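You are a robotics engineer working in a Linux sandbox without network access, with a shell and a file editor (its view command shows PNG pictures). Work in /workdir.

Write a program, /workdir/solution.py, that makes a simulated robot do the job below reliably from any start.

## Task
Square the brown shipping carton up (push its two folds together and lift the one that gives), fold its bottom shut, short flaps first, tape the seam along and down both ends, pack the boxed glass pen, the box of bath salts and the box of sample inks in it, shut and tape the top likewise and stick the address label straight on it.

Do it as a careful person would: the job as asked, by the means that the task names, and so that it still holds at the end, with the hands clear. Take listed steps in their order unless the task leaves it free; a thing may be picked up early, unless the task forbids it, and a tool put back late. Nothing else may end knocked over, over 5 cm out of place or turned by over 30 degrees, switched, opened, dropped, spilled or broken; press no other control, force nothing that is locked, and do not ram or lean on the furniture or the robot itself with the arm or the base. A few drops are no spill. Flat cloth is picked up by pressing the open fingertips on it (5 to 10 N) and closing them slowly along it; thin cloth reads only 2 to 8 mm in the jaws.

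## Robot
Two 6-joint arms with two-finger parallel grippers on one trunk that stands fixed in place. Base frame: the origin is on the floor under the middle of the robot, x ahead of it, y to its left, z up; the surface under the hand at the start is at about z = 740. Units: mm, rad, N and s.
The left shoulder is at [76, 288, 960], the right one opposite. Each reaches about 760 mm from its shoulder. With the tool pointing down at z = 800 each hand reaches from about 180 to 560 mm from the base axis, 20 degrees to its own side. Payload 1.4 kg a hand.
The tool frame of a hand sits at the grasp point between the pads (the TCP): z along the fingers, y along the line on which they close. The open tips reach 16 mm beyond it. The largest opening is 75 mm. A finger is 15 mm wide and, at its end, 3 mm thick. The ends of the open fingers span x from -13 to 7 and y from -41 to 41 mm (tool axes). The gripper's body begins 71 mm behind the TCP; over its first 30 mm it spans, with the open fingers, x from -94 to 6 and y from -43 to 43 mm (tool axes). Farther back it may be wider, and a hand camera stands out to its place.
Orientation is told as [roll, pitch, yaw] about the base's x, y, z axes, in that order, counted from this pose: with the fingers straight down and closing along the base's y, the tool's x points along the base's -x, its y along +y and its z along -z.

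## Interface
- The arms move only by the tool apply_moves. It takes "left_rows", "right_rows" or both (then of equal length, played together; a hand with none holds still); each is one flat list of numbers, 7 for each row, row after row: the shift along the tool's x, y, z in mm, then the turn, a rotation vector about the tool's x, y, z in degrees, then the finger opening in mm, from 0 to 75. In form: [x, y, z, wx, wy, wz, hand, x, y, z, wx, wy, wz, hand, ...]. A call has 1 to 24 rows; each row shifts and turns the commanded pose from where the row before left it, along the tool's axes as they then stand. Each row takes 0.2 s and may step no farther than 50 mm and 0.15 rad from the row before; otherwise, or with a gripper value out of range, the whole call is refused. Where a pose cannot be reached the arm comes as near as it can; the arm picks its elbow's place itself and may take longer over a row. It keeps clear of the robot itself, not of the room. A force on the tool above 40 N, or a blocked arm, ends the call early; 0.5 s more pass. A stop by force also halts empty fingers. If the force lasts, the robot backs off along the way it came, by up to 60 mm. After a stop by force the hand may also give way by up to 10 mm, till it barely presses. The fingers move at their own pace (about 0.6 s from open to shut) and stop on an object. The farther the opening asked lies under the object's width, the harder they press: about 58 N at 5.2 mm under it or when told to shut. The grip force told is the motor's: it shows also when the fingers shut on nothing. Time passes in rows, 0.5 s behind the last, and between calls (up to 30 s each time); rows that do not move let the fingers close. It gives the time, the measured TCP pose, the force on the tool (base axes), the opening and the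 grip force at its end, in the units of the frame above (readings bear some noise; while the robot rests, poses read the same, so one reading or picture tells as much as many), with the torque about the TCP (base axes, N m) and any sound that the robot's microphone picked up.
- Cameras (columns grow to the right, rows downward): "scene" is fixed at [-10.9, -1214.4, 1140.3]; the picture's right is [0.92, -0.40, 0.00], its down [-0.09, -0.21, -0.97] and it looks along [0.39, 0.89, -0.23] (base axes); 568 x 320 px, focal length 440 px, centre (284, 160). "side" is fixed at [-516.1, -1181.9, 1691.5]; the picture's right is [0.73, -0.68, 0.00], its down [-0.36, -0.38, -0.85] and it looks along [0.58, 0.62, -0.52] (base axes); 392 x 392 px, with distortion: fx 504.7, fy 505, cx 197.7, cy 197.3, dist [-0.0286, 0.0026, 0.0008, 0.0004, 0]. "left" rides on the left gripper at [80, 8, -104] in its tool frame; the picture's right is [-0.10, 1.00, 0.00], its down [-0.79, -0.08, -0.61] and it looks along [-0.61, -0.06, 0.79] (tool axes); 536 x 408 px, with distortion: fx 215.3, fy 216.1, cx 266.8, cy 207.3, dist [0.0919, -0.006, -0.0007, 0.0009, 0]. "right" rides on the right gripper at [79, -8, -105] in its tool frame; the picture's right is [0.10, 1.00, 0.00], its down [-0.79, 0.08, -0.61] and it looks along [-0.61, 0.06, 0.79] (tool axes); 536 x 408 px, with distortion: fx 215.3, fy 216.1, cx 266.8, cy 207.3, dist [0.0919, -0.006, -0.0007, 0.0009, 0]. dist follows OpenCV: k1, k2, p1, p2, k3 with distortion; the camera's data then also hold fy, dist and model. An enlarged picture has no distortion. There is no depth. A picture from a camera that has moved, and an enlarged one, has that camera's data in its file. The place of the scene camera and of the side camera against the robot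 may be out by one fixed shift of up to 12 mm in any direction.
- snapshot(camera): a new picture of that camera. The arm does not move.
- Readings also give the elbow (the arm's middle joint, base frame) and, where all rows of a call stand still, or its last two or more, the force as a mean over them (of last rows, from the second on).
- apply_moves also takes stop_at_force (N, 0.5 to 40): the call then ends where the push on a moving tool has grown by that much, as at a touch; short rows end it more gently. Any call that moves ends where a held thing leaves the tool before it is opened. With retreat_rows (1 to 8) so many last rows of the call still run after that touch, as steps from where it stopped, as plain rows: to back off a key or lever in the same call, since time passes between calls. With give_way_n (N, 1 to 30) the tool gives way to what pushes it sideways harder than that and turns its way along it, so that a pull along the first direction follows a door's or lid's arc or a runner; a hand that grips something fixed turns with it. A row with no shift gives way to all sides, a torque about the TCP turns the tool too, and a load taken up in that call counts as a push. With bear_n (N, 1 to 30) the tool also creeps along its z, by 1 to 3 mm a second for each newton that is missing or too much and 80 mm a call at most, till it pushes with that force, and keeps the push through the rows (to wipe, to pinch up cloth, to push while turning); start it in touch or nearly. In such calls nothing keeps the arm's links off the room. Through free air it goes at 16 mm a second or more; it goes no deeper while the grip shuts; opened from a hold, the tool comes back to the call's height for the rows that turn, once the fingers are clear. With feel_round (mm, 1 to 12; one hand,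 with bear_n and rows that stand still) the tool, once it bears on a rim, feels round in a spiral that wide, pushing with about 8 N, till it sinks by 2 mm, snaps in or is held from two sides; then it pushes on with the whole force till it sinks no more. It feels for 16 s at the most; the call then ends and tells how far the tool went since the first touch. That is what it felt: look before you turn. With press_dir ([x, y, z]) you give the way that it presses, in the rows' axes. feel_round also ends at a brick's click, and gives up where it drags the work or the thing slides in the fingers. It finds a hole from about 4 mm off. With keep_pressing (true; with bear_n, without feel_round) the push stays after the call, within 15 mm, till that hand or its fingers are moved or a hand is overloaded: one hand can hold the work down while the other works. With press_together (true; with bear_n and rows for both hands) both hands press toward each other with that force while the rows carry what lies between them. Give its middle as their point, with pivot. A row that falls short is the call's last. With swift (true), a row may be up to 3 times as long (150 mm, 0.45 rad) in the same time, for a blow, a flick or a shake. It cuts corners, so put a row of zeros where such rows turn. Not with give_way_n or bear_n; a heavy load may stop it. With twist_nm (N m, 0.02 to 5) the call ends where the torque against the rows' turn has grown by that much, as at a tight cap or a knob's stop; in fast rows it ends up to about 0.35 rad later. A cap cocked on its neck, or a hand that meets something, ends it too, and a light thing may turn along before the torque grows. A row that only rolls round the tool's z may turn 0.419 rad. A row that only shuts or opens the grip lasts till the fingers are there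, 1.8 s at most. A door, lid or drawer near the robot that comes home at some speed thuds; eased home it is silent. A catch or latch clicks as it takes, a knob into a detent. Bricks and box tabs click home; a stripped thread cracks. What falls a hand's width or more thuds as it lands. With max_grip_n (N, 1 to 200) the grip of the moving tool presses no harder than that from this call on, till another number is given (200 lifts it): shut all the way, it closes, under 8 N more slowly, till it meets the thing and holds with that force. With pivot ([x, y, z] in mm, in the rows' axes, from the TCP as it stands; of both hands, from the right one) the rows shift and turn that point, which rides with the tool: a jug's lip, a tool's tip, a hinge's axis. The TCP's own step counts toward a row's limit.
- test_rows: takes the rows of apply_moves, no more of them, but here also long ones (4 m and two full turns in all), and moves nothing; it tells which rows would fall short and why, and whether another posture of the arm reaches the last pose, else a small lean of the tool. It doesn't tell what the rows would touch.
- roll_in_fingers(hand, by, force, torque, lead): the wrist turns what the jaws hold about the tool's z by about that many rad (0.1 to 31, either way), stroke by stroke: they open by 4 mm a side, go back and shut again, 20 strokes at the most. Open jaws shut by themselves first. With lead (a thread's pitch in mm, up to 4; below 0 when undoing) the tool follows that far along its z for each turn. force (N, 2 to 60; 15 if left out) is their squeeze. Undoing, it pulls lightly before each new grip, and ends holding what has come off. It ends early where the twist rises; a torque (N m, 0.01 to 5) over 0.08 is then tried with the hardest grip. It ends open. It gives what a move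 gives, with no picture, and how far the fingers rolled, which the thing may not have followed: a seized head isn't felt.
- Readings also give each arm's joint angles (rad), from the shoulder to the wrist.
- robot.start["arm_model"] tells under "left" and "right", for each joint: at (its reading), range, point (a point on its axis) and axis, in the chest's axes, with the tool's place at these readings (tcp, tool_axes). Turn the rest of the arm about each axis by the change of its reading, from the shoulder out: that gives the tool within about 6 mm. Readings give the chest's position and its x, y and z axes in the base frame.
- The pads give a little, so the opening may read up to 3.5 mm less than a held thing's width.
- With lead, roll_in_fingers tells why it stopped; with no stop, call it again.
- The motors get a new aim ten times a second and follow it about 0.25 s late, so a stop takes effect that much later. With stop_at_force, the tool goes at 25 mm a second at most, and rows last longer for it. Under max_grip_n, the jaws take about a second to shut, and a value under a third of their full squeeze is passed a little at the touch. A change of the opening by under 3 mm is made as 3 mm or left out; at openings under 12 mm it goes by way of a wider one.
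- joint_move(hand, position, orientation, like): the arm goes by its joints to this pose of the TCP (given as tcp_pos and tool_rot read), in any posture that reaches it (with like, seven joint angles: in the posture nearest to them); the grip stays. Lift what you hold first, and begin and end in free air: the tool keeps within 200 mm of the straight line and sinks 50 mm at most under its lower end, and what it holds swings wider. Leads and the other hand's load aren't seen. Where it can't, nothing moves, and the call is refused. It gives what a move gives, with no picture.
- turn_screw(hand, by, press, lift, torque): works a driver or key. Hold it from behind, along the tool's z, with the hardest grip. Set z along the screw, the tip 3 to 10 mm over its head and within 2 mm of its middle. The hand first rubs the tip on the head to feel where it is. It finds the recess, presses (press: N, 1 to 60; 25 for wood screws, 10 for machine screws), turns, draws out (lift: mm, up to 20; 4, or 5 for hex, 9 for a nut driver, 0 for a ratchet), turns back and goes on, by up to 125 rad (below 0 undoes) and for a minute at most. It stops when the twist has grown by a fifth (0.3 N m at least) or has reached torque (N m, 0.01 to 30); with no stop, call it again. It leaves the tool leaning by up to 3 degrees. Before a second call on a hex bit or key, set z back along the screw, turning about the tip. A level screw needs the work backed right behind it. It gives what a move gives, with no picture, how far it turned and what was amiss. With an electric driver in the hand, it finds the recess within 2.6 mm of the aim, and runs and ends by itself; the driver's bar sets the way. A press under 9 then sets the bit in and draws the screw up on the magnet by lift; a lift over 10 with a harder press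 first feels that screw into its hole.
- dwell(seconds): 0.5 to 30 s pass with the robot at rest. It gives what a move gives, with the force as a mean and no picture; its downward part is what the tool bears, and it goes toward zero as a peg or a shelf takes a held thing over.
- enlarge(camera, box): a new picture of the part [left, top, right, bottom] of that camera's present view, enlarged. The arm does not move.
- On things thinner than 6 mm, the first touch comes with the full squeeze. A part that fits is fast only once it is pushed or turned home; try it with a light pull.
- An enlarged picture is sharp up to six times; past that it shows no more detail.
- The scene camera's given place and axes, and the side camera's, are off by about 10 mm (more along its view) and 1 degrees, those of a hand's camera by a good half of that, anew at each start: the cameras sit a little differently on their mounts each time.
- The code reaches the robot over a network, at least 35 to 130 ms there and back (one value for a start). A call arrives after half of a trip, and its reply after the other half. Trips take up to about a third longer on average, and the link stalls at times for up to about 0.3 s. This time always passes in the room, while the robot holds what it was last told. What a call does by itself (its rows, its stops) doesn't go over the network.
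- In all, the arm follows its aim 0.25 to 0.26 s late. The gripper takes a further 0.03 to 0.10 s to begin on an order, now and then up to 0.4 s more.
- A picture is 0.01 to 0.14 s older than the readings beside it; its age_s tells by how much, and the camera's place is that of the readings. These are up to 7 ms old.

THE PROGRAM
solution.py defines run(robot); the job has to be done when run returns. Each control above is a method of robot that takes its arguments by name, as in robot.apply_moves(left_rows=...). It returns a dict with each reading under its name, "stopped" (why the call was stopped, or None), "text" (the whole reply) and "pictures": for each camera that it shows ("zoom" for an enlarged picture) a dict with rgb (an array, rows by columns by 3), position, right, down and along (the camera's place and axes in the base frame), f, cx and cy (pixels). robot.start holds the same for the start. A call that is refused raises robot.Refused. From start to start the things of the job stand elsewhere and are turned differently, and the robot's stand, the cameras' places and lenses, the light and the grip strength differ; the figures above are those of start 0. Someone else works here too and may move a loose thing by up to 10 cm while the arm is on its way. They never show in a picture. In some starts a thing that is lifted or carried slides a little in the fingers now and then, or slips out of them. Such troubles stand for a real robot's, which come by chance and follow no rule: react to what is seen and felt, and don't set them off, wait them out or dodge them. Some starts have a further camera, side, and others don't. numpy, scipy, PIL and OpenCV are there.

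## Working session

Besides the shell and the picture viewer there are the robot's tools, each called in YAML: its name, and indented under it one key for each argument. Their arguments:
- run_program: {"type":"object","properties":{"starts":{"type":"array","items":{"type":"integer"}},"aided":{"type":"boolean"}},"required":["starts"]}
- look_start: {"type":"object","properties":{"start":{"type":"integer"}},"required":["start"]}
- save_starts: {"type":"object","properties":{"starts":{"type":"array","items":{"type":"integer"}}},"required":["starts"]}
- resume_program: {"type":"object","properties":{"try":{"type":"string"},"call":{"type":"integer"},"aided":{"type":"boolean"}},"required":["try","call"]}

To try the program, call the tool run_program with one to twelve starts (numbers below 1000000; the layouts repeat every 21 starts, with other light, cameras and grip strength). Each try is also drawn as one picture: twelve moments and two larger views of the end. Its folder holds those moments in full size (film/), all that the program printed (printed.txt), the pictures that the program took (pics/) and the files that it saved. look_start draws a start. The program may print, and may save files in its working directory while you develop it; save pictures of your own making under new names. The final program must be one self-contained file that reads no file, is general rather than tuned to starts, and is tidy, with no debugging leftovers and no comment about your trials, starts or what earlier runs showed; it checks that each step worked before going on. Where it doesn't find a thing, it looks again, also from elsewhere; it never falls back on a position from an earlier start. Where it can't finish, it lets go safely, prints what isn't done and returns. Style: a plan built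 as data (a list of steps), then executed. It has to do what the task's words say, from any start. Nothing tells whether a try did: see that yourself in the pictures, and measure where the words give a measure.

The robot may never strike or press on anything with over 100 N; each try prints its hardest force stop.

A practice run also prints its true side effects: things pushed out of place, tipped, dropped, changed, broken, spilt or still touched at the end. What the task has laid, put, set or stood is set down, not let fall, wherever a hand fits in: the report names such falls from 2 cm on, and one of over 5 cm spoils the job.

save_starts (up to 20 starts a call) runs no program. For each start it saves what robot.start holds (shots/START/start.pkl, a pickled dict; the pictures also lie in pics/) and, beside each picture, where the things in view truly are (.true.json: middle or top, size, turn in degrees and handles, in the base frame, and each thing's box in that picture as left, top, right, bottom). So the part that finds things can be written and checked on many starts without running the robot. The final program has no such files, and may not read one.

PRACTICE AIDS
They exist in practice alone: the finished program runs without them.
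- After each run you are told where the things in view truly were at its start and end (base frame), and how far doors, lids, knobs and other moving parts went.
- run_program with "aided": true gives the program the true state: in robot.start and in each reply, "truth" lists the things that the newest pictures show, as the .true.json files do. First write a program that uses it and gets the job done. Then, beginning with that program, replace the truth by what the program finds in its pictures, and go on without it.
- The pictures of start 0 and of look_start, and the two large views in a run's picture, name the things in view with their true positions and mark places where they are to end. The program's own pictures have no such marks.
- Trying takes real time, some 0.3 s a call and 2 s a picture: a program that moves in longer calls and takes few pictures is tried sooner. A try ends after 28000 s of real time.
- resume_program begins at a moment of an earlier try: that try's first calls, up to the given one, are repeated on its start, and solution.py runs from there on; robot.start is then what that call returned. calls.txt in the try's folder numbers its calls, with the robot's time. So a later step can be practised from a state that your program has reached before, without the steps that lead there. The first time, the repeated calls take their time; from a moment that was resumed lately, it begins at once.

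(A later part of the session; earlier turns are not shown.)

```bash
cd /workdir && cat src/rig.py
```

```text
# ----------------------------------------------------------------------------------------------------------------------
# Moving and looking
# ----------------------------------------------------------------------------------------------------------------------

TRUNK = [Box(pose(), [-200, -420, 740], [164, 420, 885]), Box(pose(), [-120, -55, 800], [0, 55, 1800])]
PARKED = {"left": np.array([0.12, -0.3, 1.95, 1.15, 1.57, 0]), "right": np.array([-0.4, -0.2, 1.9, 1.2, 1.57, 0])}
JOINT_WEIGHTS = np.array([1.0, 1, 0.8, 0.5, 0.4, 0.25])
FADING = 0.025                                                    # the turn of a joint, in rad, after which its correction is stale
Way = namedtuple("Way", "poses qs picks cost")


def joint_line(a, b, step=0.04):
    return np.linspace(a, b, 2 + int(np.abs(b - a).max() / step))[1:]


def between(ours, theirs):
    """For rows of two sets of balls, how near they come to each other."""
    (a, a_radii), (b, b_radii) = ours, theirs
    squares = (a ** 2).sum(-1)[:, :, None] + (b ** 2).sum(-1)[:, None] - 2 * a @ b.transpose(0, 2, 1)
    return (np.sqrt(np.maximum(squares, 0)) - a_radii[:, None] - b_radii).min(axis=(1, 2))


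class Rig:
    """Both arms, their cameras and the things that they must keep clear of."""

    def __init__(self, robot):
        self.robot = robot
        self.left, self.right = self.arms = [Arm(name, robot.start) for name in HANDS]
        self.obstacles, self.heard = {}, ""
        self.squeeze = 0.0                                        # mm by which plans may cut into their safety margins
        self.wariness = 0.0                                       # mm that the robot's guard has wanted between the arms beyond them
        self.random = np.random.default_rng(0)

    def other(self, arm):
        return self.right if arm is self.left else self.left

    def besides(self, *names):
        """The boxes of all obstacles but these."""
        return [box for name, boxes in self.obstacles.items() if name not in names for box in boxes]

    @contextmanager
    def without(self, *names, **instead):
        """For planning, lets these obstacles be gone for a while, and others be there instead."""
        obstacles, self.obstacles = self.obstacles, {name: boxes for name, boxes in self.obstacles.items() if name not in names} | instead
        try:
            yield
        finally:
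            self.obstacles = obstacles

    def call(self, name, **arguments):
        try:
            reply = getattr(self.robot, name)(**arguments)
        except self.robot.Refused as refusal:
            raise Trouble(f"the robot refused {name}: {refusal}") from refusal
        self.heard += " ".join(re.findall(r"heard:.*", reply["text"]))
        if "left_tcp_pos" in reply:
            for arm in self.arms:
                arm.read(reply)
        return reply

    def look(self, arm, at=None, span=None):
        """A picture of the hand's camera, or one enlarged to so many mm around a point."""
        if at is None:
            picture = Picture(self.call("snapshot", camera=arm.name)["pictures"][arm.name])
        else:
            seen = apply(inv(arm.tool @ arm.camera), at)
            (u, v), half = arm.lens.project(seen)[0], np.clip(arm.lens.focal[0] * span / 2 / seen[2], 34, 200)
            u, v = np.clip(u, 1.3 * half, arm.lens.width - 1.3 * half), np.clip(v, half, arm.lens.height - half)
            box = [int(k) for k in (u - 1.3 * half, v - half, u + 1.3 * half, v + half)]
            picture = Picture(self.call("enlarge", camera=arm.name, box=box)["pictures"]["zoom"])
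        return self.placed(arm, picture)

    def watch(self, arm, points, distances, elevations=(35, 80), bearings=(-180, 180)):
        """A picture of these points, from a free posture that shows them well.

        Distances, elevations and bearings are the ranges in which the camera may be, from the points' middle."""
        middle, other = np.mean(points, axis=0), self.other(arm)
        far, up, about, roll, above = self.random.uniform(*np.transpose([distances, elevations, bearings, (-180, 180), (5, 28)]), (3000, 5)).T
        eyes = middle + far[:, None] * (spun(Z, np.radians(about)) @ spun(Y, -np.radians(up)))[..., 0]
        tools = arm.aimed(eyes, middle, roll, above)
        qs, slack = arm.chain.inverse(tools)
        qs, cameras = qs[slack > 0.05], tools[slack > 0.05] @ arm.camera
        seen = (points - cameras[:, None, :3, 3]) @ cameras[:, :3, :3]
        lens = arm.lens
        lens.hidden = arm.own_mask(lens)
        shown = lens.clear(lens.project(seen.reshape(-1, 3))).reshape(seen.shape[:2]) & (seen[..., 2] > 15)
        centres, radii = other.balls(other.goal)
        balls = (centres - cameras[:, None, :3, 3]) @ cameras[:, :3, :3]
        shown &= ((balls ** 2).sum(axis=2)[:, None] - np.maximum(unit(seen) @ balls.swapaxes(1, 2), 0) ** 2 > radii ** 2).all(axis=2)
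        costs = np.linalg.norm((qs - arm.goal) * JOINT_WEIGHTS, axis=1) - 10 * shown.mean(axis=1) + far[slack > 0.05] / 300
        qs = qs[np.argsort(costs)[:150]]
        for q in qs[self.clearance(arm, qs) > 25][:3] if len(qs) else ():
            try:
                self.travel(arm, q)
                return self.look(arm)
            except Trouble:
                continue
        return self.look(arm)

    def placed(self, arm, picture):
        picture.arm, picture.bent, picture.tool = arm, arm.bent, arm.tool
        picture.frame, other = picture.tool @ arm.camera, self.other(arm)
        ours, theirs = (np.column_stack([centres[0], radii]) for centres, radii in (arm.balls(arm.q), other.balls(other.q)))
        picture.cover(arm.own_mask(picture), np.vstack([ours[:9], theirs]))
        grey = picture.find_grey()
        picture.grey = arm.grey = arm.grey if grey is None else grey
        return picture

    def play(self, paths, pushes=None, **options):
        """Moves arms through rows of joint angles, together. Tells whether they went all the way."""
        count, pushes = max(len(path) for path in paths.values()), pushes or {}
        rows, states = {arm: [] for arm in paths}, {arm: [(arm.sent, arm.goal, arm.push)] for arm in paths}
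        for k in range(count):
            aims = {}
            for arm, path in paths.items():
                q = path[min(k, len(path) - 1)]
                arm.way = np.where(np.abs(q - arm.goal) > 1e-3, np.sign(q - arm.goal), arm.way)
                arm.lead = arm.lead * np.exp(-np.abs(q - arm.goal) / FADING)
                if arm in pushes:
                    arm.push = pushes[arm][min(k, len(pushes[arm]) - 1)]
                arm.goal, aims[arm] = q, arm.aim(q)
            parts = 1 + int(max(max(np.divide(gap(arm.sent, aims[arm]), (49, 8.4))) for arm in paths))
            for arm in paths:
                start = arm.sent
                for part in range(parts):
                    aim = blend(start, aims[arm], (part + 1) / parts)
                    step, arm.sent = inv(arm.sent) @ aim, aim
                    rows[arm].append([*step[:3, 3], *np.degrees(logm(step[:3, :3])), arm.grip])
                    states[arm].append((arm.sent, arm.goal, arm.push))
        for done in range(0, len(next(iter(rows.values()))), 24):
            batch = {arm.name + "_rows": np.ravel(rows[arm][done:done + 24]).tolist() for arm in paths}
            reply = self.call("apply_moves", **batch, **options)
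            cut_short = reply["stopped"] or "out of reach" in reply["text"]
            if cut_short:
                self.take_stock(reply, {arm: states[arm][done:] for arm in paths})
            if any(arm.has_lost_load() for arm in paths):
                raise Trouble("a hand has lost what it held")
            if cut_short:
                return False
        return True

    def take_stock(self, reply, states):
        """Works out what the arms are commanded to after a call that has ended early. The states are those between its rows."""
        shortfalls = re.findall(r"(left|right) hand out of reach\D*(\d+).*?short by ([\d.]+) mm and ([\d.]+) rad", reply["text"])
        self.wariness += 8 * ("other arm" in reply["text"])
        for arm in states:
            arm.resume()
            arm.adrift = True
            for hand, row, distance, angle in () if reply["stopped"] else sorted(shortfalls, key=lambda fall: fall[0] == arm.name)[-1:]:
                (before, _, _), (after, _, _) = states[arm][int(row) - 1:int(row) + 1]
                missing = np.dot([float(distance), np.degrees(float(angle))], [1, 5]) / (np.dot(gap(before, after), [1, 5]) + 1e-6)
                arm.sent = blend(after, before, min(missing, 1) * (hand == arm.name))

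    def align(self, arm):
        """Commands the arm's pose outright, so that the steps of further rows start from a known one."""
        aim = arm.aim(arm.goal)
        angles = Rotation.from_matrix(aim[:3, :3] @ DOWN.T).as_euler("xyz")
        with suppress(Trouble):
            self.call("joint_move", hand=arm.name, position=aim[:3, 3].tolist(), orientation=angles.tolist(), like=np.insert(arm.angles, 2, 0).tolist())
            arm.sent, arm.adrift = aim, False

    def settle(self, *arms, within=2.0, at=TIP, rounds=3):
        """Corrects the aims until the tools have come to where they are wanted. Tells whether nothing is in their way."""
        for _ in range(rounds):
            before = {arm: (arm.lag(at), arm.lead) for arm in arms
                      if max(np.linalg.norm(arm.lag(at)), gap(arm.tool, arm.target)[1] / 0.7) > within}
            if not before:
                break
            for arm in before:
                error = arm.goal - arm.q
                error[np.abs(error) < 2e-3] = 0
                arm.lead = np.clip(arm.lead + np.where(error * arm.way < 0, 0.5, 0.8) * error, -0.35, 0.35)
                arm.way = np.where(error != 0, np.sign(error), arm.way)
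            self.play({arm: [arm.goal] for arm in before})
            if any(lag @ lag > 25 and arm.lag(at) @ lag > 0.75 * lag @ lag for arm, (lag, _) in before.items()):
                for arm, (_, lead) in before.items():
                    arm.lead = lead
                return False
        return True

    def fingers(self, openings, **options):
        """Opens or shuts fingers, and waits till they are at rest."""
        for arm, opening in openings.items():
            arm.grip = float(opening)
        for _ in range(3):
            before = {arm: arm.width for arm in openings}
            self.play({arm: [arm.goal] * 3 for arm in openings}, **options)
            if all(min(abs(arm.width - arm.grip), 4 * abs(arm.width - before[arm])) < 3 for arm in openings):
                break

    def straight(self, goals, thrusts=None, step=25.0, degrees=6.0, rows=1, at=TIP, **options):
        """Moves tools together along straight lines, each to a pose or through a list of poses.

        Thrusts are the forces with which the point "at" of a tool shall push when it gets to these poses."""
        point = {arm: pose(at[arm] if isinstance(at, dict) else at) for arm in goals}
        keys = {arm: np.array([arm.target, *np.reshape(poses, (-1, 4, 4))]) @ point[arm] for arm, poses in goals.items()}
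        count = len(next(iter(keys.values()))) - 1
        marks = [k + (part + 1) / parts for k in range(count)
                 for parts in [max(rows, *(len(line(poses[k:k + 2], step, degrees)) for poses in keys.values()))]
                 for part in range(parts)]
        paths, pushes = {}, {}
        for arm, poses in keys.items():
            legs = [int(np.ceil(mark)) - 1 for mark in marks]
            paths[arm] = arm.follow([blend(poses[k], poses[k + 1], mark - k) for k, mark in zip(legs, marks)] @ inv(point[arm]))
            if paths[arm] is None:
                raise Trouble(f"the {arm.name} arm cannot follow its way")
            forces = np.vstack([arm.thrust, np.broadcast_to((thrusts or {}).get(arm, np.zeros(3)), (count, 3))])
            pushes[arm] = [arm.bend_for(q, forces[k] + (mark - k) * (forces[k + 1] - forces[k]), point[arm][:3, 3])
                           for q, k, mark in zip(paths[arm], legs, marks)]
            arm.thrust = forces[-1]
        if not self.play(paths, pushes, **options):
            raise Trouble("a move has been stopped short")

    def clearance(self, arm, qs, ignore=(), grip=None, other=None, touched=(), thrust=None):
        """For rows of joint angles, how near the arm and its load come to anything.

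        The other arm counts where it stands, or at the given angles; ignore names obstacles, "table" or "arm".
        The touched boxes count as well, but not for the fingertips, which push with the given thrust."""
        centres, radii = arm.balls(qs, grip)
        heights = centres[..., 2] - radii - TABLE
        room = np.minimum(heights[:, :len(arm.link_of)].min(axis=1) - 6, 200)
        if "table" not in ignore:
            room = np.minimum(room, heights.min(axis=1))
        for box in TRUNK:
            room = np.minimum(room, (box.distance(centres[:, 4:]) - radii[4:]).min(axis=1))
        if room.min() < 30:
            guarded, sizes = arm.commanded_balls(qs, grip)
            room = np.minimum(room, (TRUNK[0].distance(guarded[:, 4:]) - sizes[4:]).min(axis=1))
        shoulder = np.linalg.norm(centres[:, 15:, None] - centres[:, None, :4], axis=-1) - radii[15:, None] - radii[:4]
        room = np.minimum(room, shoulder.min(axis=(1, 2)) - 10)
        for box in self.besides(*ignore):
            room = np.minimum(room, (box.distance(centres) - radii).min(axis=1))
        for box in touched:
            apart = box.distance(centres[:, :-8]) - radii[:-8]
            room = np.minimum(room, (apart + np.where(radii[:-8] < 8.5, 8, 0)).min(axis=1))
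        if "arm" not in ignore:
            partner = self.other(arm)
            room = np.minimum(room, between((centres, radii), partner.balls(partner.goal if other is None else other)) - 8)
            theirs = partner.commanded_balls((partner.goal if other is None else other) + partner.push)
            for aims in [qs] if thrust is None else [qs, qs + arm.bend_for(qs, thrust)]:
                room = np.minimum(room, between(arm.commanded_balls(aims, grip), theirs) - 6 - self.wariness)
        return room

    def plan(self, arm, layers, costs=0.0, links=None, touched=None, others=None, room=5.0, **scene):
        """Finds the best row of poses, one out of each layer, or None.

        Links tell which choice may follow which (True: only the same one); else any that differs little may. For each
        layer, touched gives boxes that only the fingertips may come near, and others the other arm's angles."""
        layers = np.asarray(layers)
        qs, slack = (a.reshape(layers.shape[:2] + a.shape[1:]) for a in arm.chain.inverse(layers))
        price = np.where(slack > 0, costs + 60 * np.maximum(0.3 - slack, 0) ** 2, np.inf)
        alive, totals, parents = [], None, []
        for k in range(len(layers)):
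            here = np.flatnonzero(np.isfinite(price[k]))
            if k and len(here):
                allowed = here[:, None] == alive[-1] if links is True else np.ones((len(here), len(totals)), bool)
                to, of = np.nonzero(allowed if np.ndim(links) < 2 else links[np.ix_(here, alive[-1])])
                steps, ways = np.abs(qs[k, here[to]] - qs[k - 1, alive[-1][of]]), np.full(allowed.shape, np.inf)
                ways[to, of] = np.where(steps.max(axis=1) < 0.9, totals[of] + 6 * (steps ** 2).sum(axis=1), np.inf)
                here, ways = (a[np.isfinite(ways).any(axis=1)] for a in (here, ways))
            if not len(here):
                return None
            free = self.clearance(arm, qs[k, here], other=None if others is None else others[k],
                                  touched=touched[k] if touched else (), **scene)
            good = free >= room - self.squeeze
            if not good.any():
                return None
            totals = price[k, here[good]] + 0.01 * np.maximum(25 - free[good], 0) ** 2
            if k:
                totals += ways[good].min(axis=1)
                parents.append(ways[good].argmin(axis=1))
            alive.append(here[good])
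        picks = [np.argmin(totals)]
        for parent in parents[::-1]:
            picks.insert(0, parent[picks[0]])
        picks = [options[pick] for options, pick in zip(alive, picks)]
        rows = np.arange(len(layers))
        return Way(layers[rows, picks], qs[rows, picks], picks, totals.min())

    def choose(self, arm, ways, costs=0.0, **options):
        """The best of several rows of poses, or None."""
        return self.plan(arm, np.swapaxes(ways, 0, 1), np.divide(costs, len(ways[0])), True, **options)

    def plan_both(self, wishes):
        """Ways for both arms that keep clear of each other, or None. The wishes are the arguments of plan."""
        best = None
        for leader, follower in (self.arms, self.arms[::-1]):
            one = self.plan(leader, **{**wishes[leader], "ignore": (*wishes[leader].get("ignore", ()), "arm")})
            if one is None:
                return None
            with leader.supposing(grip=wishes[leader]["grip"]):
                two = self.plan(follower, **wishes[follower], others=one.qs)
            if two is not None and (best is None or one.cost + two.cost < sum(way.cost for way in best.values())):
                best = {leader: one, follower: two}
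        return best

    def route(self, arm, goal, ignore=(), margin=22.0):
        """A way through free air from where the arm stands to these joint angles, or None."""
        start = arm.goal
        ends = np.array([start, goal])
        near_ends = np.minimum(self.clearance(arm, ends, ignore) - 2, margin)
        weight = JOINT_WEIGHTS

        def free(a, b):
            qs = joint_line(a, b)
            away = np.abs((qs[:, None] - ends) * weight).sum(axis=2)
            return (self.clearance(arm, qs, ignore) >= np.minimum(margin, (near_ends + 40 * away).min(axis=1))).all()

        def grow(tree, towards, reach):
            nodes, parents = tree
            k = np.argmin((((np.array(nodes) - towards) * weight) ** 2).sum(axis=1))
            distance = np.linalg.norm((towards - nodes[k]) * weight)
            new = nodes[k] + (towards - nodes[k]) * min(1, reach / max(distance, 1e-9))
            if not free(nodes[k], new):
                return None
            nodes.append(new)
            parents.append(k)
            return new

        def branch(tree):
            k, nodes = len(tree[0]) - 1, []
            while k >= 0:
                nodes.append(tree[0][k])
                k = tree[1][k]
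            return nodes

        way = [start, goal] if free(start, goal) else None
        trees = [([start], [-1]), ([goal], [-1])]
        for n in range(1500):
            if way:
                break
            towards = start + (goal - start) * self.random.random() + self.random.normal(0, 0.25 + n / 1200, 6) / np.sqrt(weight)
            new = grow(trees[n % 2], np.clip(towards, arm.chain.low, arm.chain.high), self.random.uniform(0.08, 0.5))
            if new is not None and grow(trees[1 - n % 2], new, 9) is not None:
                way = branch(trees[0])[::-1] + branch(trees[1])[1:]
        if not way:
            return None
        if len(way) > 2:
            way = [start] + [q for a, b in zip(way, way[1:]) for q in joint_line(a, b, 0.2)]
            for _ in range(40):
                i, j = np.sort(self.random.integers(0, len(way), 2))
                if j > i + 1 and free(way[i], way[j]):
                    way = way[:i + 1] + list(joint_line(way[i], way[j], 0.2)) + way[j + 1:]
        return np.array([q for a, b in zip(way, way[1:]) for q in joint_line(a, b, 0.02)])

    def travel(self, arm, goal, ignore=(), pace=1.0):
        """Takes the arm through free air to a pose or to joint angles."""
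        if np.ndim(goal) == 2:
            (goal,), (slack,) = arm.chain.inverse(goal)
            if slack < -0.03:
                raise Trouble(f"a pose is out of the {arm.name} arm's reach")
        for _ in range(3):
            way = self.route(arm, goal, ignore)
            if way is None:
                break
            tools = arm.chain.motions(np.vstack([arm.goal, way]))[:, 5] @ arm.chain.tool
            lengths = [max(np.divide(gap(a, b), (38, 6.8))) for a, b in zip(tools, tools[1:])]
            lengths = np.maximum(lengths, np.abs(np.diff(np.vstack([arm.goal, way]), axis=0)).max(axis=1) / 0.16) / pace
            marks = np.r_[0, np.cumsum(lengths)]
            stops = np.linspace(0, marks[-1], 2 + int(marks[-1]))[1:]
            rows = np.column_stack([np.interp(stops, marks, column) for column in np.vstack([arm.goal, way]).T])
            arm.relax()
            if self.play({arm: rows}):
                if arm.adrift or np.linalg.norm(arm.lag()) > 15:
                    self.align(arm)
                return
            self.withdraw(arm)
        raise Trouble(f"the {arm.name} arm finds no free way")

    def park(self, arm):
        """Takes an arm out of the way."""
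        if np.abs(arm.goal - PARKED[arm.name]).max() > 0.1:
            arm.adrift = True
            self.travel(arm, PARKED[arm.name])

    def gather(self, goals):
        """Takes the arms to their joint angles, first the one that the other leaves more room for."""
        def room(arm):
            return between(arm.balls(joint_line(arm.goal, goals[arm])), self.other(arm).balls(self.other(arm).goal)).min()
        order = sorted(goals, key=room, reverse=True)
        if len(order) > 1 and room(order[0]) < 35:
            self.park(order[1])
        for arm in order:
            self.travel(arm, goals[arm])

    def withdraw(self, arm):
        """Ends all pushing, and backs the hand off from what it may touch."""
        arm.goal, arm.adrift = np.clip(arm.q, arm.chain.low, arm.chain.high), True
        arm.relax()
        self.align(arm)
        self.play({arm: [arm.goal] * 2})
        if self.clearance(arm, arm.goal)[0] < 20:
            back = -arm.target[:3, 2]
            ways = [line([arm.target, shifted(arm.target, 45 * unit(way))], 15) for way in (back, back + Z, Z, back + 0.3 * Z + arm.side * Y)]
            ways = [qs for qs in map(arm.follow, ways) if qs is not None]
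            if ways:
                self.play({arm: max(ways, key=lambda qs: self.clearance(arm, qs).sum())})
```

```bash
cd /workdir && cat src/arm.py; cat dev/aid.py
```

```text
# ----------------------------------------------------------------------------------------------------------------------
# The arms
# ----------------------------------------------------------------------------------------------------------------------

HANDS = ("left", "right")
JOINTS = [0, 1, 3, 4, 5, 6]
STIFFNESS = np.array([80.0, 80, 80, 10, 10, 10])                  # N m per rad
FRICTION = np.radians([0.28, 0.12, 0.5, 0.35, 0.45, 0.44])        # how far a moving joint trails its aim
BINDING = np.radians([0, 0.072, 0, 0.14, 0.2, 0])                 # and how much farther for each N m that it bears
PLAY = np.radians([0.11, 0.045, 0.05, 0.04, 0.03, 0.07])          # how far a link trails its motor
SAG = np.radians([0, 0.045, 0, 0.3, 0.3, 0.3])                    # how far a link bends beyond its motor for each N m
LINK_MASSES = np.array([1.4, 1.0, 0.45, 0.4, 0.9])
DRIFT = np.array([[4.3, 0, -0.75], [0, -2.0, 0], [0, 0.45, 0]])   # mm by which the tool shifts per degree of the wrist's offsets
ERROR_SPREAD = np.r_[0.5, 0.5, 0.5, 3, 3, 3, 3, 3, 4, 0.3, 0.3, 0.7, 0.7, 0.7, 0.3, 0.3, 0.3]   # joints, base, camera mount
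FINGER = np.array([[-37.7, 0, -30], [-25.4, 0, -10], [-12.3, 0, 8], [-4, 0, 16], [6.2, 0.9, 16], [6.6, 2.7, 8],
                   [6, 6.7, -12], [6.6, 11, -24], [6.6, 16.1, -36], [5.9, 22, -48]])
FINGER_BASES = (np.array([[6.1, 22.6, -56], [6, 24.2, -70], [-25, 24.4, -70]]),
                np.array([[7.9, 22.8, -56], [6.4, 24, -62], [-25, 24, -62]]))
FINGER_BALLS = np.array([[3, 1.5, 12, 4], [-3, 1.5, 12, 4], [1, 2.5, 3, 5], [-10, 2.5, 3, 5], [0, 4, -10, 6],
                         [-18, 4, -10, 6], [-2, 7, -26, 8], [-26, 6, -26, 8], [-6, 11, -42, 12], [-36, 10, -44, 12],
                         [-6, 12, -60, 12], [-32, 12, -60, 12], [-58, 12, -60, 12], [-82, 12, -62, 12]])
PALM_BALLS = np.array([[x, y, -86, 18] for x in (-78, -44, -10) for y in (-27, 0, 27)]
                      + [[-44, 0, -120, 36], [5, 0, -123, 9], [28, 0, -119, 9], [52, 0, -115, 9], [84, 0, -110, 22]])
# The balls as which the robot's guard against collisions takes an arm: on its links (at zero angles, from its foot), palm and fingers
GUARD_LINK_OF = np.array([1, 1, 1, 1, 2, 2, 2, 2, 2, 2, 2, 3, 3, 4])
GUARD_LINKS = np.array([[8, 0, 56, 60], [25, 0, 177, 36], [20, 0, 253, 50], [18, 0, 313, 53], [21, 18, 304, 45], [-30, 29, 330, 57],
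                        [-30, -30, 331, 56], [-42, 0, 405, 38], [-42, 0, 454, 38], [-41, 0, 509, 43], [-40, 0, 547, 51],
                        [-45, 0, 565, 49], [-106, 0, 621, 39], [-43, 0, 629, 39]])
GUARD_PALM = np.array([[-44, 0, -151, 31], [-96, 0, -68, 4], [11, 10, -85, 7], [11, -10, -85, 7], [94, 0, -120, 8]])
GUARD_FINGER = np.array([[3, 4, 14, 4], [-26, 5, -4, 2], [0, 24, -57, 7], [-86, 18, -59, 11]])
TIP = np.array([1.0, 0, 16])
TIP_CORNERS = np.vstack([FINGER[2:6], FINGER[4:6] * [1, -1, 1]]) - TIP


def both_fingers(balls, opening):
    finger = balls + [0, opening / 2, 0, 0]
    return np.stack([finger, finger * [1, -1, 1, 1]], axis=1).reshape(-1, 4)


def read_pose(reply, name):
    return pose(reply[name + "_tcp_pos"], Rotation.from_euler("xyz", reply[name + "_tool_rot"]).as_matrix() @ DOWN)


class Arm:
    """One arm. Its angles are those of its links; the motors read them with the errors found by calibration."""

    def __init__(self, name, start):
        self.name, self.side = name, 1 if name == "left" else -1
        model, chest = start["arm_model"][name], pose(start["chest position"], np.array(start["chest axes"]).T)
        tool = np.array(model["tool_axes"])
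        low, high = np.array(model["range"])[JOINTS].T
        self.motors = Chain(np.array(model["at"])[JOINTS], apply(chest, np.array(model["point"])[JOINTS]),
                            np.array([chest[:3, :3] @ unit(model["axis"][j]) for j in JOINTS]),
                            chest @ pose(model["tcp"], axes(tool[2], tool[0])), low, high)
        self.mount = pose([79.2, 7.7 * self.side, -104.5], axes([-0.61, -0.06 * self.side, 0.79], [-0.1 * self.side, 1, 0]))
        self.lens, self.grey = Picture(start["pictures"][name]), np.array([128.0, 126, 116])
        self.grip, self.mounted = 75.0, False
        self.adrift = False                                       # whether the robot's commanded pose may differ from the one sent
        self.unload()
        self.way = np.zeros(6)
        self.errors = np.zeros(len(ERROR_SPREAD))
        self.read(start)
        self.calibrate(self.errors)
        self.resume()

    def read(self, reply):
        self.reading = read_pose(reply, self.name)
        self.angles = np.array(reply[self.name + "_joint angles"])[JOINTS]
        self.force = np.array(reply[self.name + "_contact_force"])
        self.width = reply[self.name + "_grip_width"]

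    def unload(self):
        """The hand holds nothing. A load has balls that fill it and a middle, in the tool's frame, a weight and a thickness."""
        self.held, self.middle, self.weight, self.thickness = np.zeros((0, 4)), np.zeros(3), 0.0, 0.0

    def has_lost_load(self):
        return self.weight > 0 and self.width < self.thickness - 11

    @contextmanager
    def supposing(self, **state):
        """For planning, lets the arm be in another state for a while."""
        before = {name: getattr(self, name) for name in state}
        vars(self).update(state)
        try:
            yield
        finally:
            vars(self).update(before)

    def resume(self):
        """Takes the place where the arm stands as its aim."""
        self.sent, self.goal, self.way = self.reading, self.q, np.zeros(6)
        self.relax()

    def relax(self):
        """Drops the pushes and the corrections that its aim holds."""
        self.lead, self.push, self.thrust = np.zeros(6), np.zeros(6), np.zeros(3)

    def base(self, errors):
        foot = pose(self.motors.points[0])
        return foot @ twist(np.r_[errors[6:11], 0]) @ inv(foot)

    def calibrate(self, errors):
        if hasattr(self, "goal"):
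            self.goal = self.links(self.goal - self.offset(self.goal, self.errors), errors)
        self.errors, m, base = errors, self.motors, self.base(errors)
        offset, margin = np.radians(errors[:6]), np.array([0.1, 0.1, 0.08, 0.05, 0.05, 0.06])
        self.chain = Chain(m.q0, apply(base, m.points), m.spins @ base[:3, :3].T, base @ m.tool,
                           np.maximum(m.low + np.maximum(offset, 0) + margin, [-9, -9, 0.5, -9, -9, -9]), m.high + np.minimum(offset, 0) - margin)
        self.camera = self.mount @ twist(errors[11:])
        p = self.chain.points
        crook = p[2] + 60 * unit(unit(p[2] - p[1]) + np.cross(unit(p[3] - p[2]), self.chain.spins[2]))
        links = [(1, p[1] + s * (p[2] - p[1]), 42) for s in (0, 0.25, 0.5, 0.75, 1)]
        links += [(2, crook + s * (p[3] - crook), radius) for s, radius in zip(np.linspace(0, 1, 6), (70, 70, 56, 38, 38, 38))]
        wrist = p[5] + self.chain.spins[5] * np.dot(p[4] - p[5], self.chain.spins[5])
        links += [(3, p[3], 42), (3, (p[3] + p[4]) / 2, 38), (3, wrist + 58 * unit(p[4] - wrist), 40), (4, wrist, 42)]
        self.link_of = np.array([j for j, _, _ in links])
        self.link_balls = np.array([[*centre, radius] for _, centre, radius in links])

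    def offset(self, q, errors):
        """How far links at these angles, or at rows of them, stand from what their motors read."""
        jacobians = self.motors.jacobians(q)[1] * np.c_[[1, 1, 1, 1300, 1300, 1300]]
        drift = np.r_[errors[3:6] @ DRIFT * [1, self.side, 1], 0, 0, 0]
        shifts = drift @ np.linalg.solve(jacobians @ jacobians.swapaxes(1, 2) + 2500 * np.eye(6), jacobians)
        return np.radians(errors[:6]) + shifts.reshape(np.shape(q))

    def links(self, bent, errors):
        q = bent + self.offset(bent, errors)
        for _ in range(2):
            q = 0.25 * q + 0.75 * (bent + self.offset(q, errors))
        return q

    def torques(self, q):
        """What each joint bears of the weight of the arm and its load, in N m."""
        m = self.motors
        links = m.motions(q)[0]
        p = (links[:, :3, :3] @ m.points[..., None])[..., 0] + links[:, :3, 3]
        spins = (links[:, :3, :3] @ m.spins[..., None])[..., 0]
        middles = np.vstack([(p[1:4] + p[2:5]) / 2, p[5], apply(links[5] @ m.tool, [[-30, 0, -90], self.middle])])
        masses = np.triu(np.ones((6, 6)), -1) * np.r_[LINK_MASSES, self.weight / 9.81]
        moment = masses @ middles - masses.sum(axis=1, keepdims=True) * p
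        return 9.81e-3 * (moment[:, 0] * spins[:, 1] - moment[:, 1] * spins[:, 0])

    @property
    def bent(self):
        """The links' angles, but for the calibrated offsets."""
        return self.angles + SAG * self.torques(self.angles) - PLAY * self.way

    @property
    def q(self):
        return self.links(self.bent, self.errors)

    @property
    def tool(self):
        return self.chain.forward(self.q)

    @property
    def target(self):
        return self.chain.forward(self.goal)

    def aim(self, q):
        """The pose to command so that the links come to these angles."""
        motor = q - self.offset(q, self.errors)
        torques = self.torques(motor)
        motor = motor - SAG * torques + (FRICTION + BINDING * np.abs(torques) + PLAY) * self.way + self.lead + self.push
        motor = motor + self.bend_for(q, self.weight * Z, self.middle)
        return self.motors.forward(np.clip(motor, self.motors.low + 0.01, self.motors.high - 0.01))

    def bend_for(self, q, force, at=TIP):
        """How far the joints' aims must lie ahead for a point of the tool to push with this force."""
        tools, jacobians = self.chain.jacobians(q)
        forces = np.broadcast_to(force, (len(tools), 3))
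        wrenches = np.hstack([forces, np.cross(tools[:, :3, :3] @ at, forces)])
        return (wrenches[:, None] @ jacobians).reshape(np.shape(q)) * 1e-3 / STIFFNESS

    def lag(self, at=TIP):
        """How far a point of the tool is from where it is wanted."""
        return apply(self.target, at) - apply(self.tool, at)

    def stiffness(self, way):
        """The force in N that it takes to shift the fingertips by a mm in a direction, against the give of the joints."""
        return 1e-3 / (self.bend_for(self.goal, way) ** 2 @ STIFFNESS)

    def opening(self, grip):
        return max(self.grip, self.thickness) if grip is None else grip

    def hand_balls(self, grip=None):
        """The balls that fill the hand, those of the fingertips last."""
        return np.vstack([PALM_BALLS, both_fingers(FINGER_BALLS[::-1], self.opening(grip))])

    def balls(self, qs, grip=None):
        """Centres and radii of the balls that fill the arm, the hand and what it holds, for rows of angles."""
        return self.chain.carry(qs, self.link_of, self.link_balls, np.vstack([self.held, self.hand_balls(grip)]))

    @cached_property
    def guard_balls(self):
        from_zero = np.linalg.inv(self.motors.motions(np.zeros(6))[0]) @ pose(self.motors.points[0])
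        return np.vstack([moved(from_zero[link], ball[None]) for link, ball in zip(GUARD_LINK_OF, GUARD_LINKS)])

    def commanded_balls(self, qs, grip=None):
        """The balls as the robot's own guard against collisions takes them: by the motors' aims, and without the load."""
        aims = qs - self.offset(qs, self.errors) + (self.bend_for(qs, self.weight * Z, self.middle) if self.weight else 0)
        return self.motors.carry(aims, GUARD_LINK_OF, self.guard_balls, np.vstack([GUARD_PALM, both_fingers(GUARD_FINGER, self.opening(grip))]))

    def hand_box(self, q, margin):
        """An upright box around the wrist and the open hand at these angles."""
        (centres,), radii = self.balls(q, 75)
        centres, reach = centres[11:], radii[11:, None] + margin
        return Box(pose(), (centres - reach).min(axis=0), (centres + reach).max(axis=0))

    def finger_outline(self, opening):
        """The outline of both fingers as the hand's camera sees it, in the tool's frame, dark on its right."""
        outlines = []
        for base, side in zip(FINGER_BASES, (self.side, -self.side)):
            points = (np.vstack([FINGER, base]) + [0, opening / 2, 0]) * [1, side, 1]
            outlines.append(points if side > 0 else points[::-1])
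        return outlines

    def find_mount(self, picture):
        """Finds where the camera sits on the hand from the outline of the open fingers."""
        outline = apply(inv(self.mount), np.vstack([chain_of(o) for o in self.finger_outline(self.width)]))
        darkness, picture.hidden[:] = -picture.rgb.mean(axis=2) / 70, False
        index, part = along(outline, 6)
        way = outline[index, 1] - outline[index, 0]
        points = outline[index, 0] + part[:, None] * way
        normal = (picture.project(points + 0.01 * way) - picture.project(points))[:, ::-1] * [-1, 1]
        normal *= 3 / np.linalg.norm(normal, axis=1, keepdims=True)
        shifts = np.mgrid[-14:14.1:1, -14:14.1:1, -21:21.1:1.5].reshape(3, -1).T
        pixels = picture.project((points - shifts[:, None]).reshape(-1, 3)).reshape(len(shifts), -1, 2)
        soft = cv2.GaussianBlur(darkness, (0, 0), 1)
        contrast = np.clip(sample(soft, pixels + normal) - sample(soft, pixels - normal), -0.5, 0.5).mean(axis=1)
        x = np.r_[shifts[contrast.argmax()], 0, 0, 0]
        for search, scale in ((4, 0.8), (3, 0.5), (2, 0.3)):
            edges = Edges(picture, darkness, apply(inv(twist(x)), outline), search, 0.05, spacing=3)
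            x, _ = solve(lambda x: edges.residuals(apply(inv(twist(x)), outline)), x, [6, 6, 8, 0.35, 0.35, 0.35], scale=scale)
        if edges.support(apply(inv(twist(x)), outline)).sum() > 0.65 * edges.expected.sum():
            self.mount, self.mounted = self.mount @ twist(x), True
            self.calibrate(self.errors)
        return self.mounted

    def own_mask(self, picture):
        """The pixels of the hand's camera that show the hand itself."""
        mask = np.zeros((picture.height, picture.width), np.uint8)
        corners = np.array([[x, y, z] for x in (8, -94) for y in (-46, 46) for z in (-60, -104)])
        for points in self.finger_outline(self.width) + [corners]:
            pixels = picture.project(apply(inv(self.camera), points))
            cv2.fillConvexPoly(mask, cv2.convexHull(pixels.round().astype(np.int32)), 1)
        return cv2.dilate(mask, np.ones((9, 9), np.uint8)) > 0

    def aimed(self, eyes, at, rolls, above):
        """The tool's poses that put its camera at these eyes, with a point so many degrees above the picture's middle."""
        sights = unit(at - eyes)
        rights = unit(np.cross(unit((at - self.chain.points[0]) * [1, 1, 0]) + 0.6 * Z, sights))
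        turns = np.stack([rights, np.cross(sights, rights), sights], axis=-1) @ spun(Z, np.radians(rolls)) @ spun(X, -np.radians(above))
        return poses_of(eyes, turns) @ inv(self.camera)

    def follow(self, poses):
        """Joint angles along a row of poses, or None where the arm cannot follow it."""
        qs, slack = self.chain.inverse(poses)
        return qs if slack.min() > -0.03 and np.abs(np.diff(np.vstack([self.goal, qs]), axis=0)).max() < 0.7 else None
# ---- development: logging, checkpoints, truth as a safety net ----
RESUME=None; STOP_AFTER=None; AID=True; JOB=None; PEEK=False
TK={'pen':'pen','bath salts':'bath_salts','inks':'sample_inks','tape gun':'red_tape_gun','label':'address_label'}
def carton_of(t):
    if 'c' in t: return flat(*t['c']['centre'][:2],t['c']['yaw'])
    w=t.get('c_back_wall') or t['c_right_wall']; yaw=heading(-np.array(w['axis']))-90
    T=flat(*w['pivot'][:2],yaw); return T@pose([-265 if 'c_back_wall' in t else -115,0,0])
def aided(): return bool(TAP.truth) and not globals().get('DRY') and hasattr(JOB,'G')
def tframe(th,like=None):
    t=TAP.truth.get(TK[th.name])
    if t is None: return None
    f=JOB.G@pose(t['centre'],rot(Z,t['yaw']+90*(th.name=='label')))
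    if like is not None and th.name!='tape gun' and f[:3,0]@like[:3,0]<0: f=nudged(f,[0,0,180])
    return f
def brief(c): return f"{c.site.round(1).tolist()} up{c.frame[2,2]:.2f} c{c.corner:.1f} "+' '.join(str([int(round(c.flaps[w,e])) for w in WALLS]).replace(' ','') for e in (-1,1))
def _note(self,tag,*more):
    if globals().get('DRY'): return
    rig=JOB.rig; t=TAP.truth.get('address_label')
    log('  .',tag,*[np.round(np.array(m,float),1).tolist() for m in more],*[f"{a.name[0]}{apply(a.tool,TIP)-apply(a.target,TIP)}" for a in rig.arms],'|',brief(truth_carton(G=JOB.G)) if aided() else '',
        *([t['centre'],t['yaw'],t['tilt'],t['foot_top_z']] if t and isinstance(self,Labelling) else []))
    if PEEK and tag in ('arrived','label taken','laid','pinned','dabbed','lowered'):
        for a in rig.arms: rig.look(a)
for _c in (Handling,Taping,Packing,Labelling,Job): _c.note=_note
def record(kind,**d):
    os.makedirs('cases',exist_ok=True); dump(dict(kind=kind,G=getattr(JOB,'G',None),truth=TAP.truth,others={k:v for k,v in JOB.rig.obstacles.items()},table=JOB.sight.table,**d),f'cases/{TAP.n:04d}_{kind}.pkl')
def wrap_method(cls,name):
    def deco(f):
        real=getattr(cls,name); setattr(cls,name,lambda self,*a,**k: f(real,self,*a,**k))
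    return deco
@wrap_method(Sight,'find_carton')
def _(real,self,guesses,flaps=()):
    n=len(LOOKS); t0=time.process_time()
    try: c=real(self,guesses,flaps)
    except Trouble: c=None
    t=truth_carton(G=JOB.G) if aided() else None
    record('carton',looks=LOOKS[n:],guesses=guesses,flaps=flaps,found=c,true=t)
    log('  seen',c and brief(c),f'cpu{time.process_time()-t0:.0f}')
    if t is not None:
        ok=c is not None and c.up==t.up and np.abs(c.site-t.site).max()<8 and abs(c.corner-t.corner)<4 and max(abs(c.flaps[k]-t.flaps[k]) for k in t.flaps)<8
        log('  true',brief(t),'' if ok else 'BAD')
        if c is None and AID and t.misfit<3: log('  AID'); c=t.at(t.site) if abs(t.frame[2,2]-t.up)<.02 else t
    if c is None: raise Trouble('the carton is not found')
    return c
def _against_truth(self,thing,what):
    f=tframe(thing,thing.frame) if aided() else None
    if f is None: return log('  '+what,thing.name,thing.frame[:2,3],round(heading(thing.frame[:,0])))
    d=inv(f)@thing.frame; bad=np.linalg.norm(d[:2,3])>9 or abs(heading(d[:,0]))>6
    log('  '+what,thing.name,thing.frame[:2,3],round(heading(thing.frame[:,0])),'err',d[:3,3],round(heading(d[:,0]),1),'tilt',TAP.truth[TK[thing.name]]['tilt'],'BAD'*int(bad))
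@wrap_method(Sight,'search')
def _(real,self,thing,pictures=()):
    n=len(LOOKS); before=thing.frame
    try: real(self,thing,pictures)
    except Trouble:
        log('  search FAILED',thing.name)
        if not (aided() and AID): raise
        f=tframe(thing); self.place(thing,thing.lying(*f[:2,3],heading(f[:,0])))
    record('search',looks=[p.n for p in pictures]+LOOKS[n:],name=thing.name,before=before,found=thing.frame); _against_truth(self,thing,'search')
@wrap_method(Sight,'relook')
def _(real,self,arm,thing):
    n=len(LOOKS); before=thing.frame; r=real(self,arm,thing)
    record('relook',looks=LOOKS[n:n+1],name=thing.name,before=before,found=thing.frame); _against_truth(self,thing,f'relook {int(r)}'); return r
@wrap_method(Sight,'grasp_of')
def _(real,self,arm,thing):
    n=len(LOOKS); g=real(self,arm,thing); old=thing.grasp if thing.seen_grasp is None else thing.seen_grasp; record('grasp',looks=LOOKS[n:],name=thing.name,before=old,found=g)
    t=TAP.truth.get(TK[thing.name]) if aided() else None; d=None if g is None else inv(g)@old
    log('  grasp0' if thing.seen_grasp is None else '  grasp',thing.name,*(['unseen'] if g is None else [d[:3,3],np.degrees(logm(d[:3,:3]))]),'w',arm.width,*(['true-old',apply(JOB.G,t['centre'])-(arm.tool@inv(thing.grasp))[:3,3],t['tilt']] if t else []))
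    return g
@wrap_method(Sight,'taped')
def _(real,self,carton,lenient):
    n=len(LOOKS); r=real(self,carton,lenient); record('taped',looks=LOOKS[n:],carton=carton,found=r); log('  taped',r); return r
@wrap_method(Sight,'inside')
def _(real,self,arm,thing,carton):
    n=len(LOOKS); r=real(self,arm,thing,carton); record('inside',looks=LOOKS[n:],carton=carton,name=thing.name,before=thing.frame,found=r)
    f=tframe(thing) if aided() else None
    if f is None: log('  inside',thing.name,r); return r
    d=inv(floor_of(truth_carton(G=JOB.G)))@f; log('  inside',thing.name,r,d[:3,3],round(wrap(heading(d[:,0]),180)),TAP.truth[TK[thing.name]]['tilt'])
    return r
@wrap_method(Job,'survey')
def _(real,self):
    self.G=self.calibration.carton@inv(carton_of(TAP.truth)) if TAP.truth else np.eye(4)
    log('  calib',self.calibration.place,*[a.errors[:11] for a in self.rig.arms]); real(self)
    log('  table',self.sight.table[:2,3],round(heading(self.sight.table[:,0]),1),'board',self.rig.obstacles['room'][0].frame[:2,3])
@wrap_method(Job,'choose_sites')
def _(real,self):
    real(self); log('  sites',{k:v.tolist() for k,v in self.sites.items()},self.slants,{k:v.tolist() for k,v in self.stands.items()},self.landings[TOP])
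@wrap_method(Job,'labelled')
def _(real,self):
    r=real(self)
    if self.label_laid: log('  labelled',r,TAP.truth.get('address_label'))
    return r
_print0=print
def print(*a,**k):
    e=sys.exc_info()[1]
    if 'file' not in k and 'TAP' in globals(): log('PRINT',*a,*(['@','>'.join(f.name for f in traceback.extract_tb(e.__traceback__)[1:])] if e else []))
    if 'file' not in k and e is not None and not isinstance(e,Trouble) and sys._getframe(1).f_code.co_name=='work': raise e
    _print0(*a,**k)
_work0=work
BEGUN=[None]; PATIENCE=520
@wrap_method(Rig,'call')
def _(real,self,*a,**k):
    r=real(self,*a,**k); BEGUN[0]=BEGUN[0] or TAP.time
    if TAP.time-BEGUN[0]>PATIENCE: log('IMPATIENT'); raise StopIteration
    return r
def work(job,step):
    k=(PLAN+TIDYING).index(step); log('STEP',k,step.name); BEGUN[:]=[TAP.time or None]; t0=time.process_time(); ok=_work0(job,step)
    log('  end',ok,f'cpu{time.process_time()-t0:.0f}'); job.next=k+1
    if k>=2: job.calibration.views=[]
    if ok and k>=2 and not globals().get('DRY'): checkpoint(job,f's{k+1}')
    if (not ok and STOP_ON_FAIL) or k==STOP_AFTER: raise StopIteration
    return ok
STOP_ON_FAIL=True
_run0=run; _Job0=Job.__init__
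def run(robot):
    global JOB
    job=begin(robot,RESUME)
    for steps in (PLAN,TIDYING): steps[:]=[s._replace(do=getattr(Job,s.do.__name__),done=getattr(Job,s.done.__name__)) for s in steps]
    def init(self,robot):
        global JOB
        JOB=self
        if job: self.label_pressed=False; self.slants={}; self.stands={}; self.landings={}; self.attempt=0; vars(self).update(vars(job)); vars(self.carrying).setdefault('lost',[]); [vars(a).setdefault('thickness',20.) for a in self.rig.arms]
        else: _Job0(self,robot)
    Job.__init__=init
    if job:
        _w=globals()['work']; globals()['work']=lambda j,s: (PLAN+TIDYING).index(s)<job.next or _w(j,s)
    try: _run0(TAP)
    except StopIteration: print('stopped after step',JOB.next-1)
    except Exception: print(traceback.format_exc()[-900:])
```

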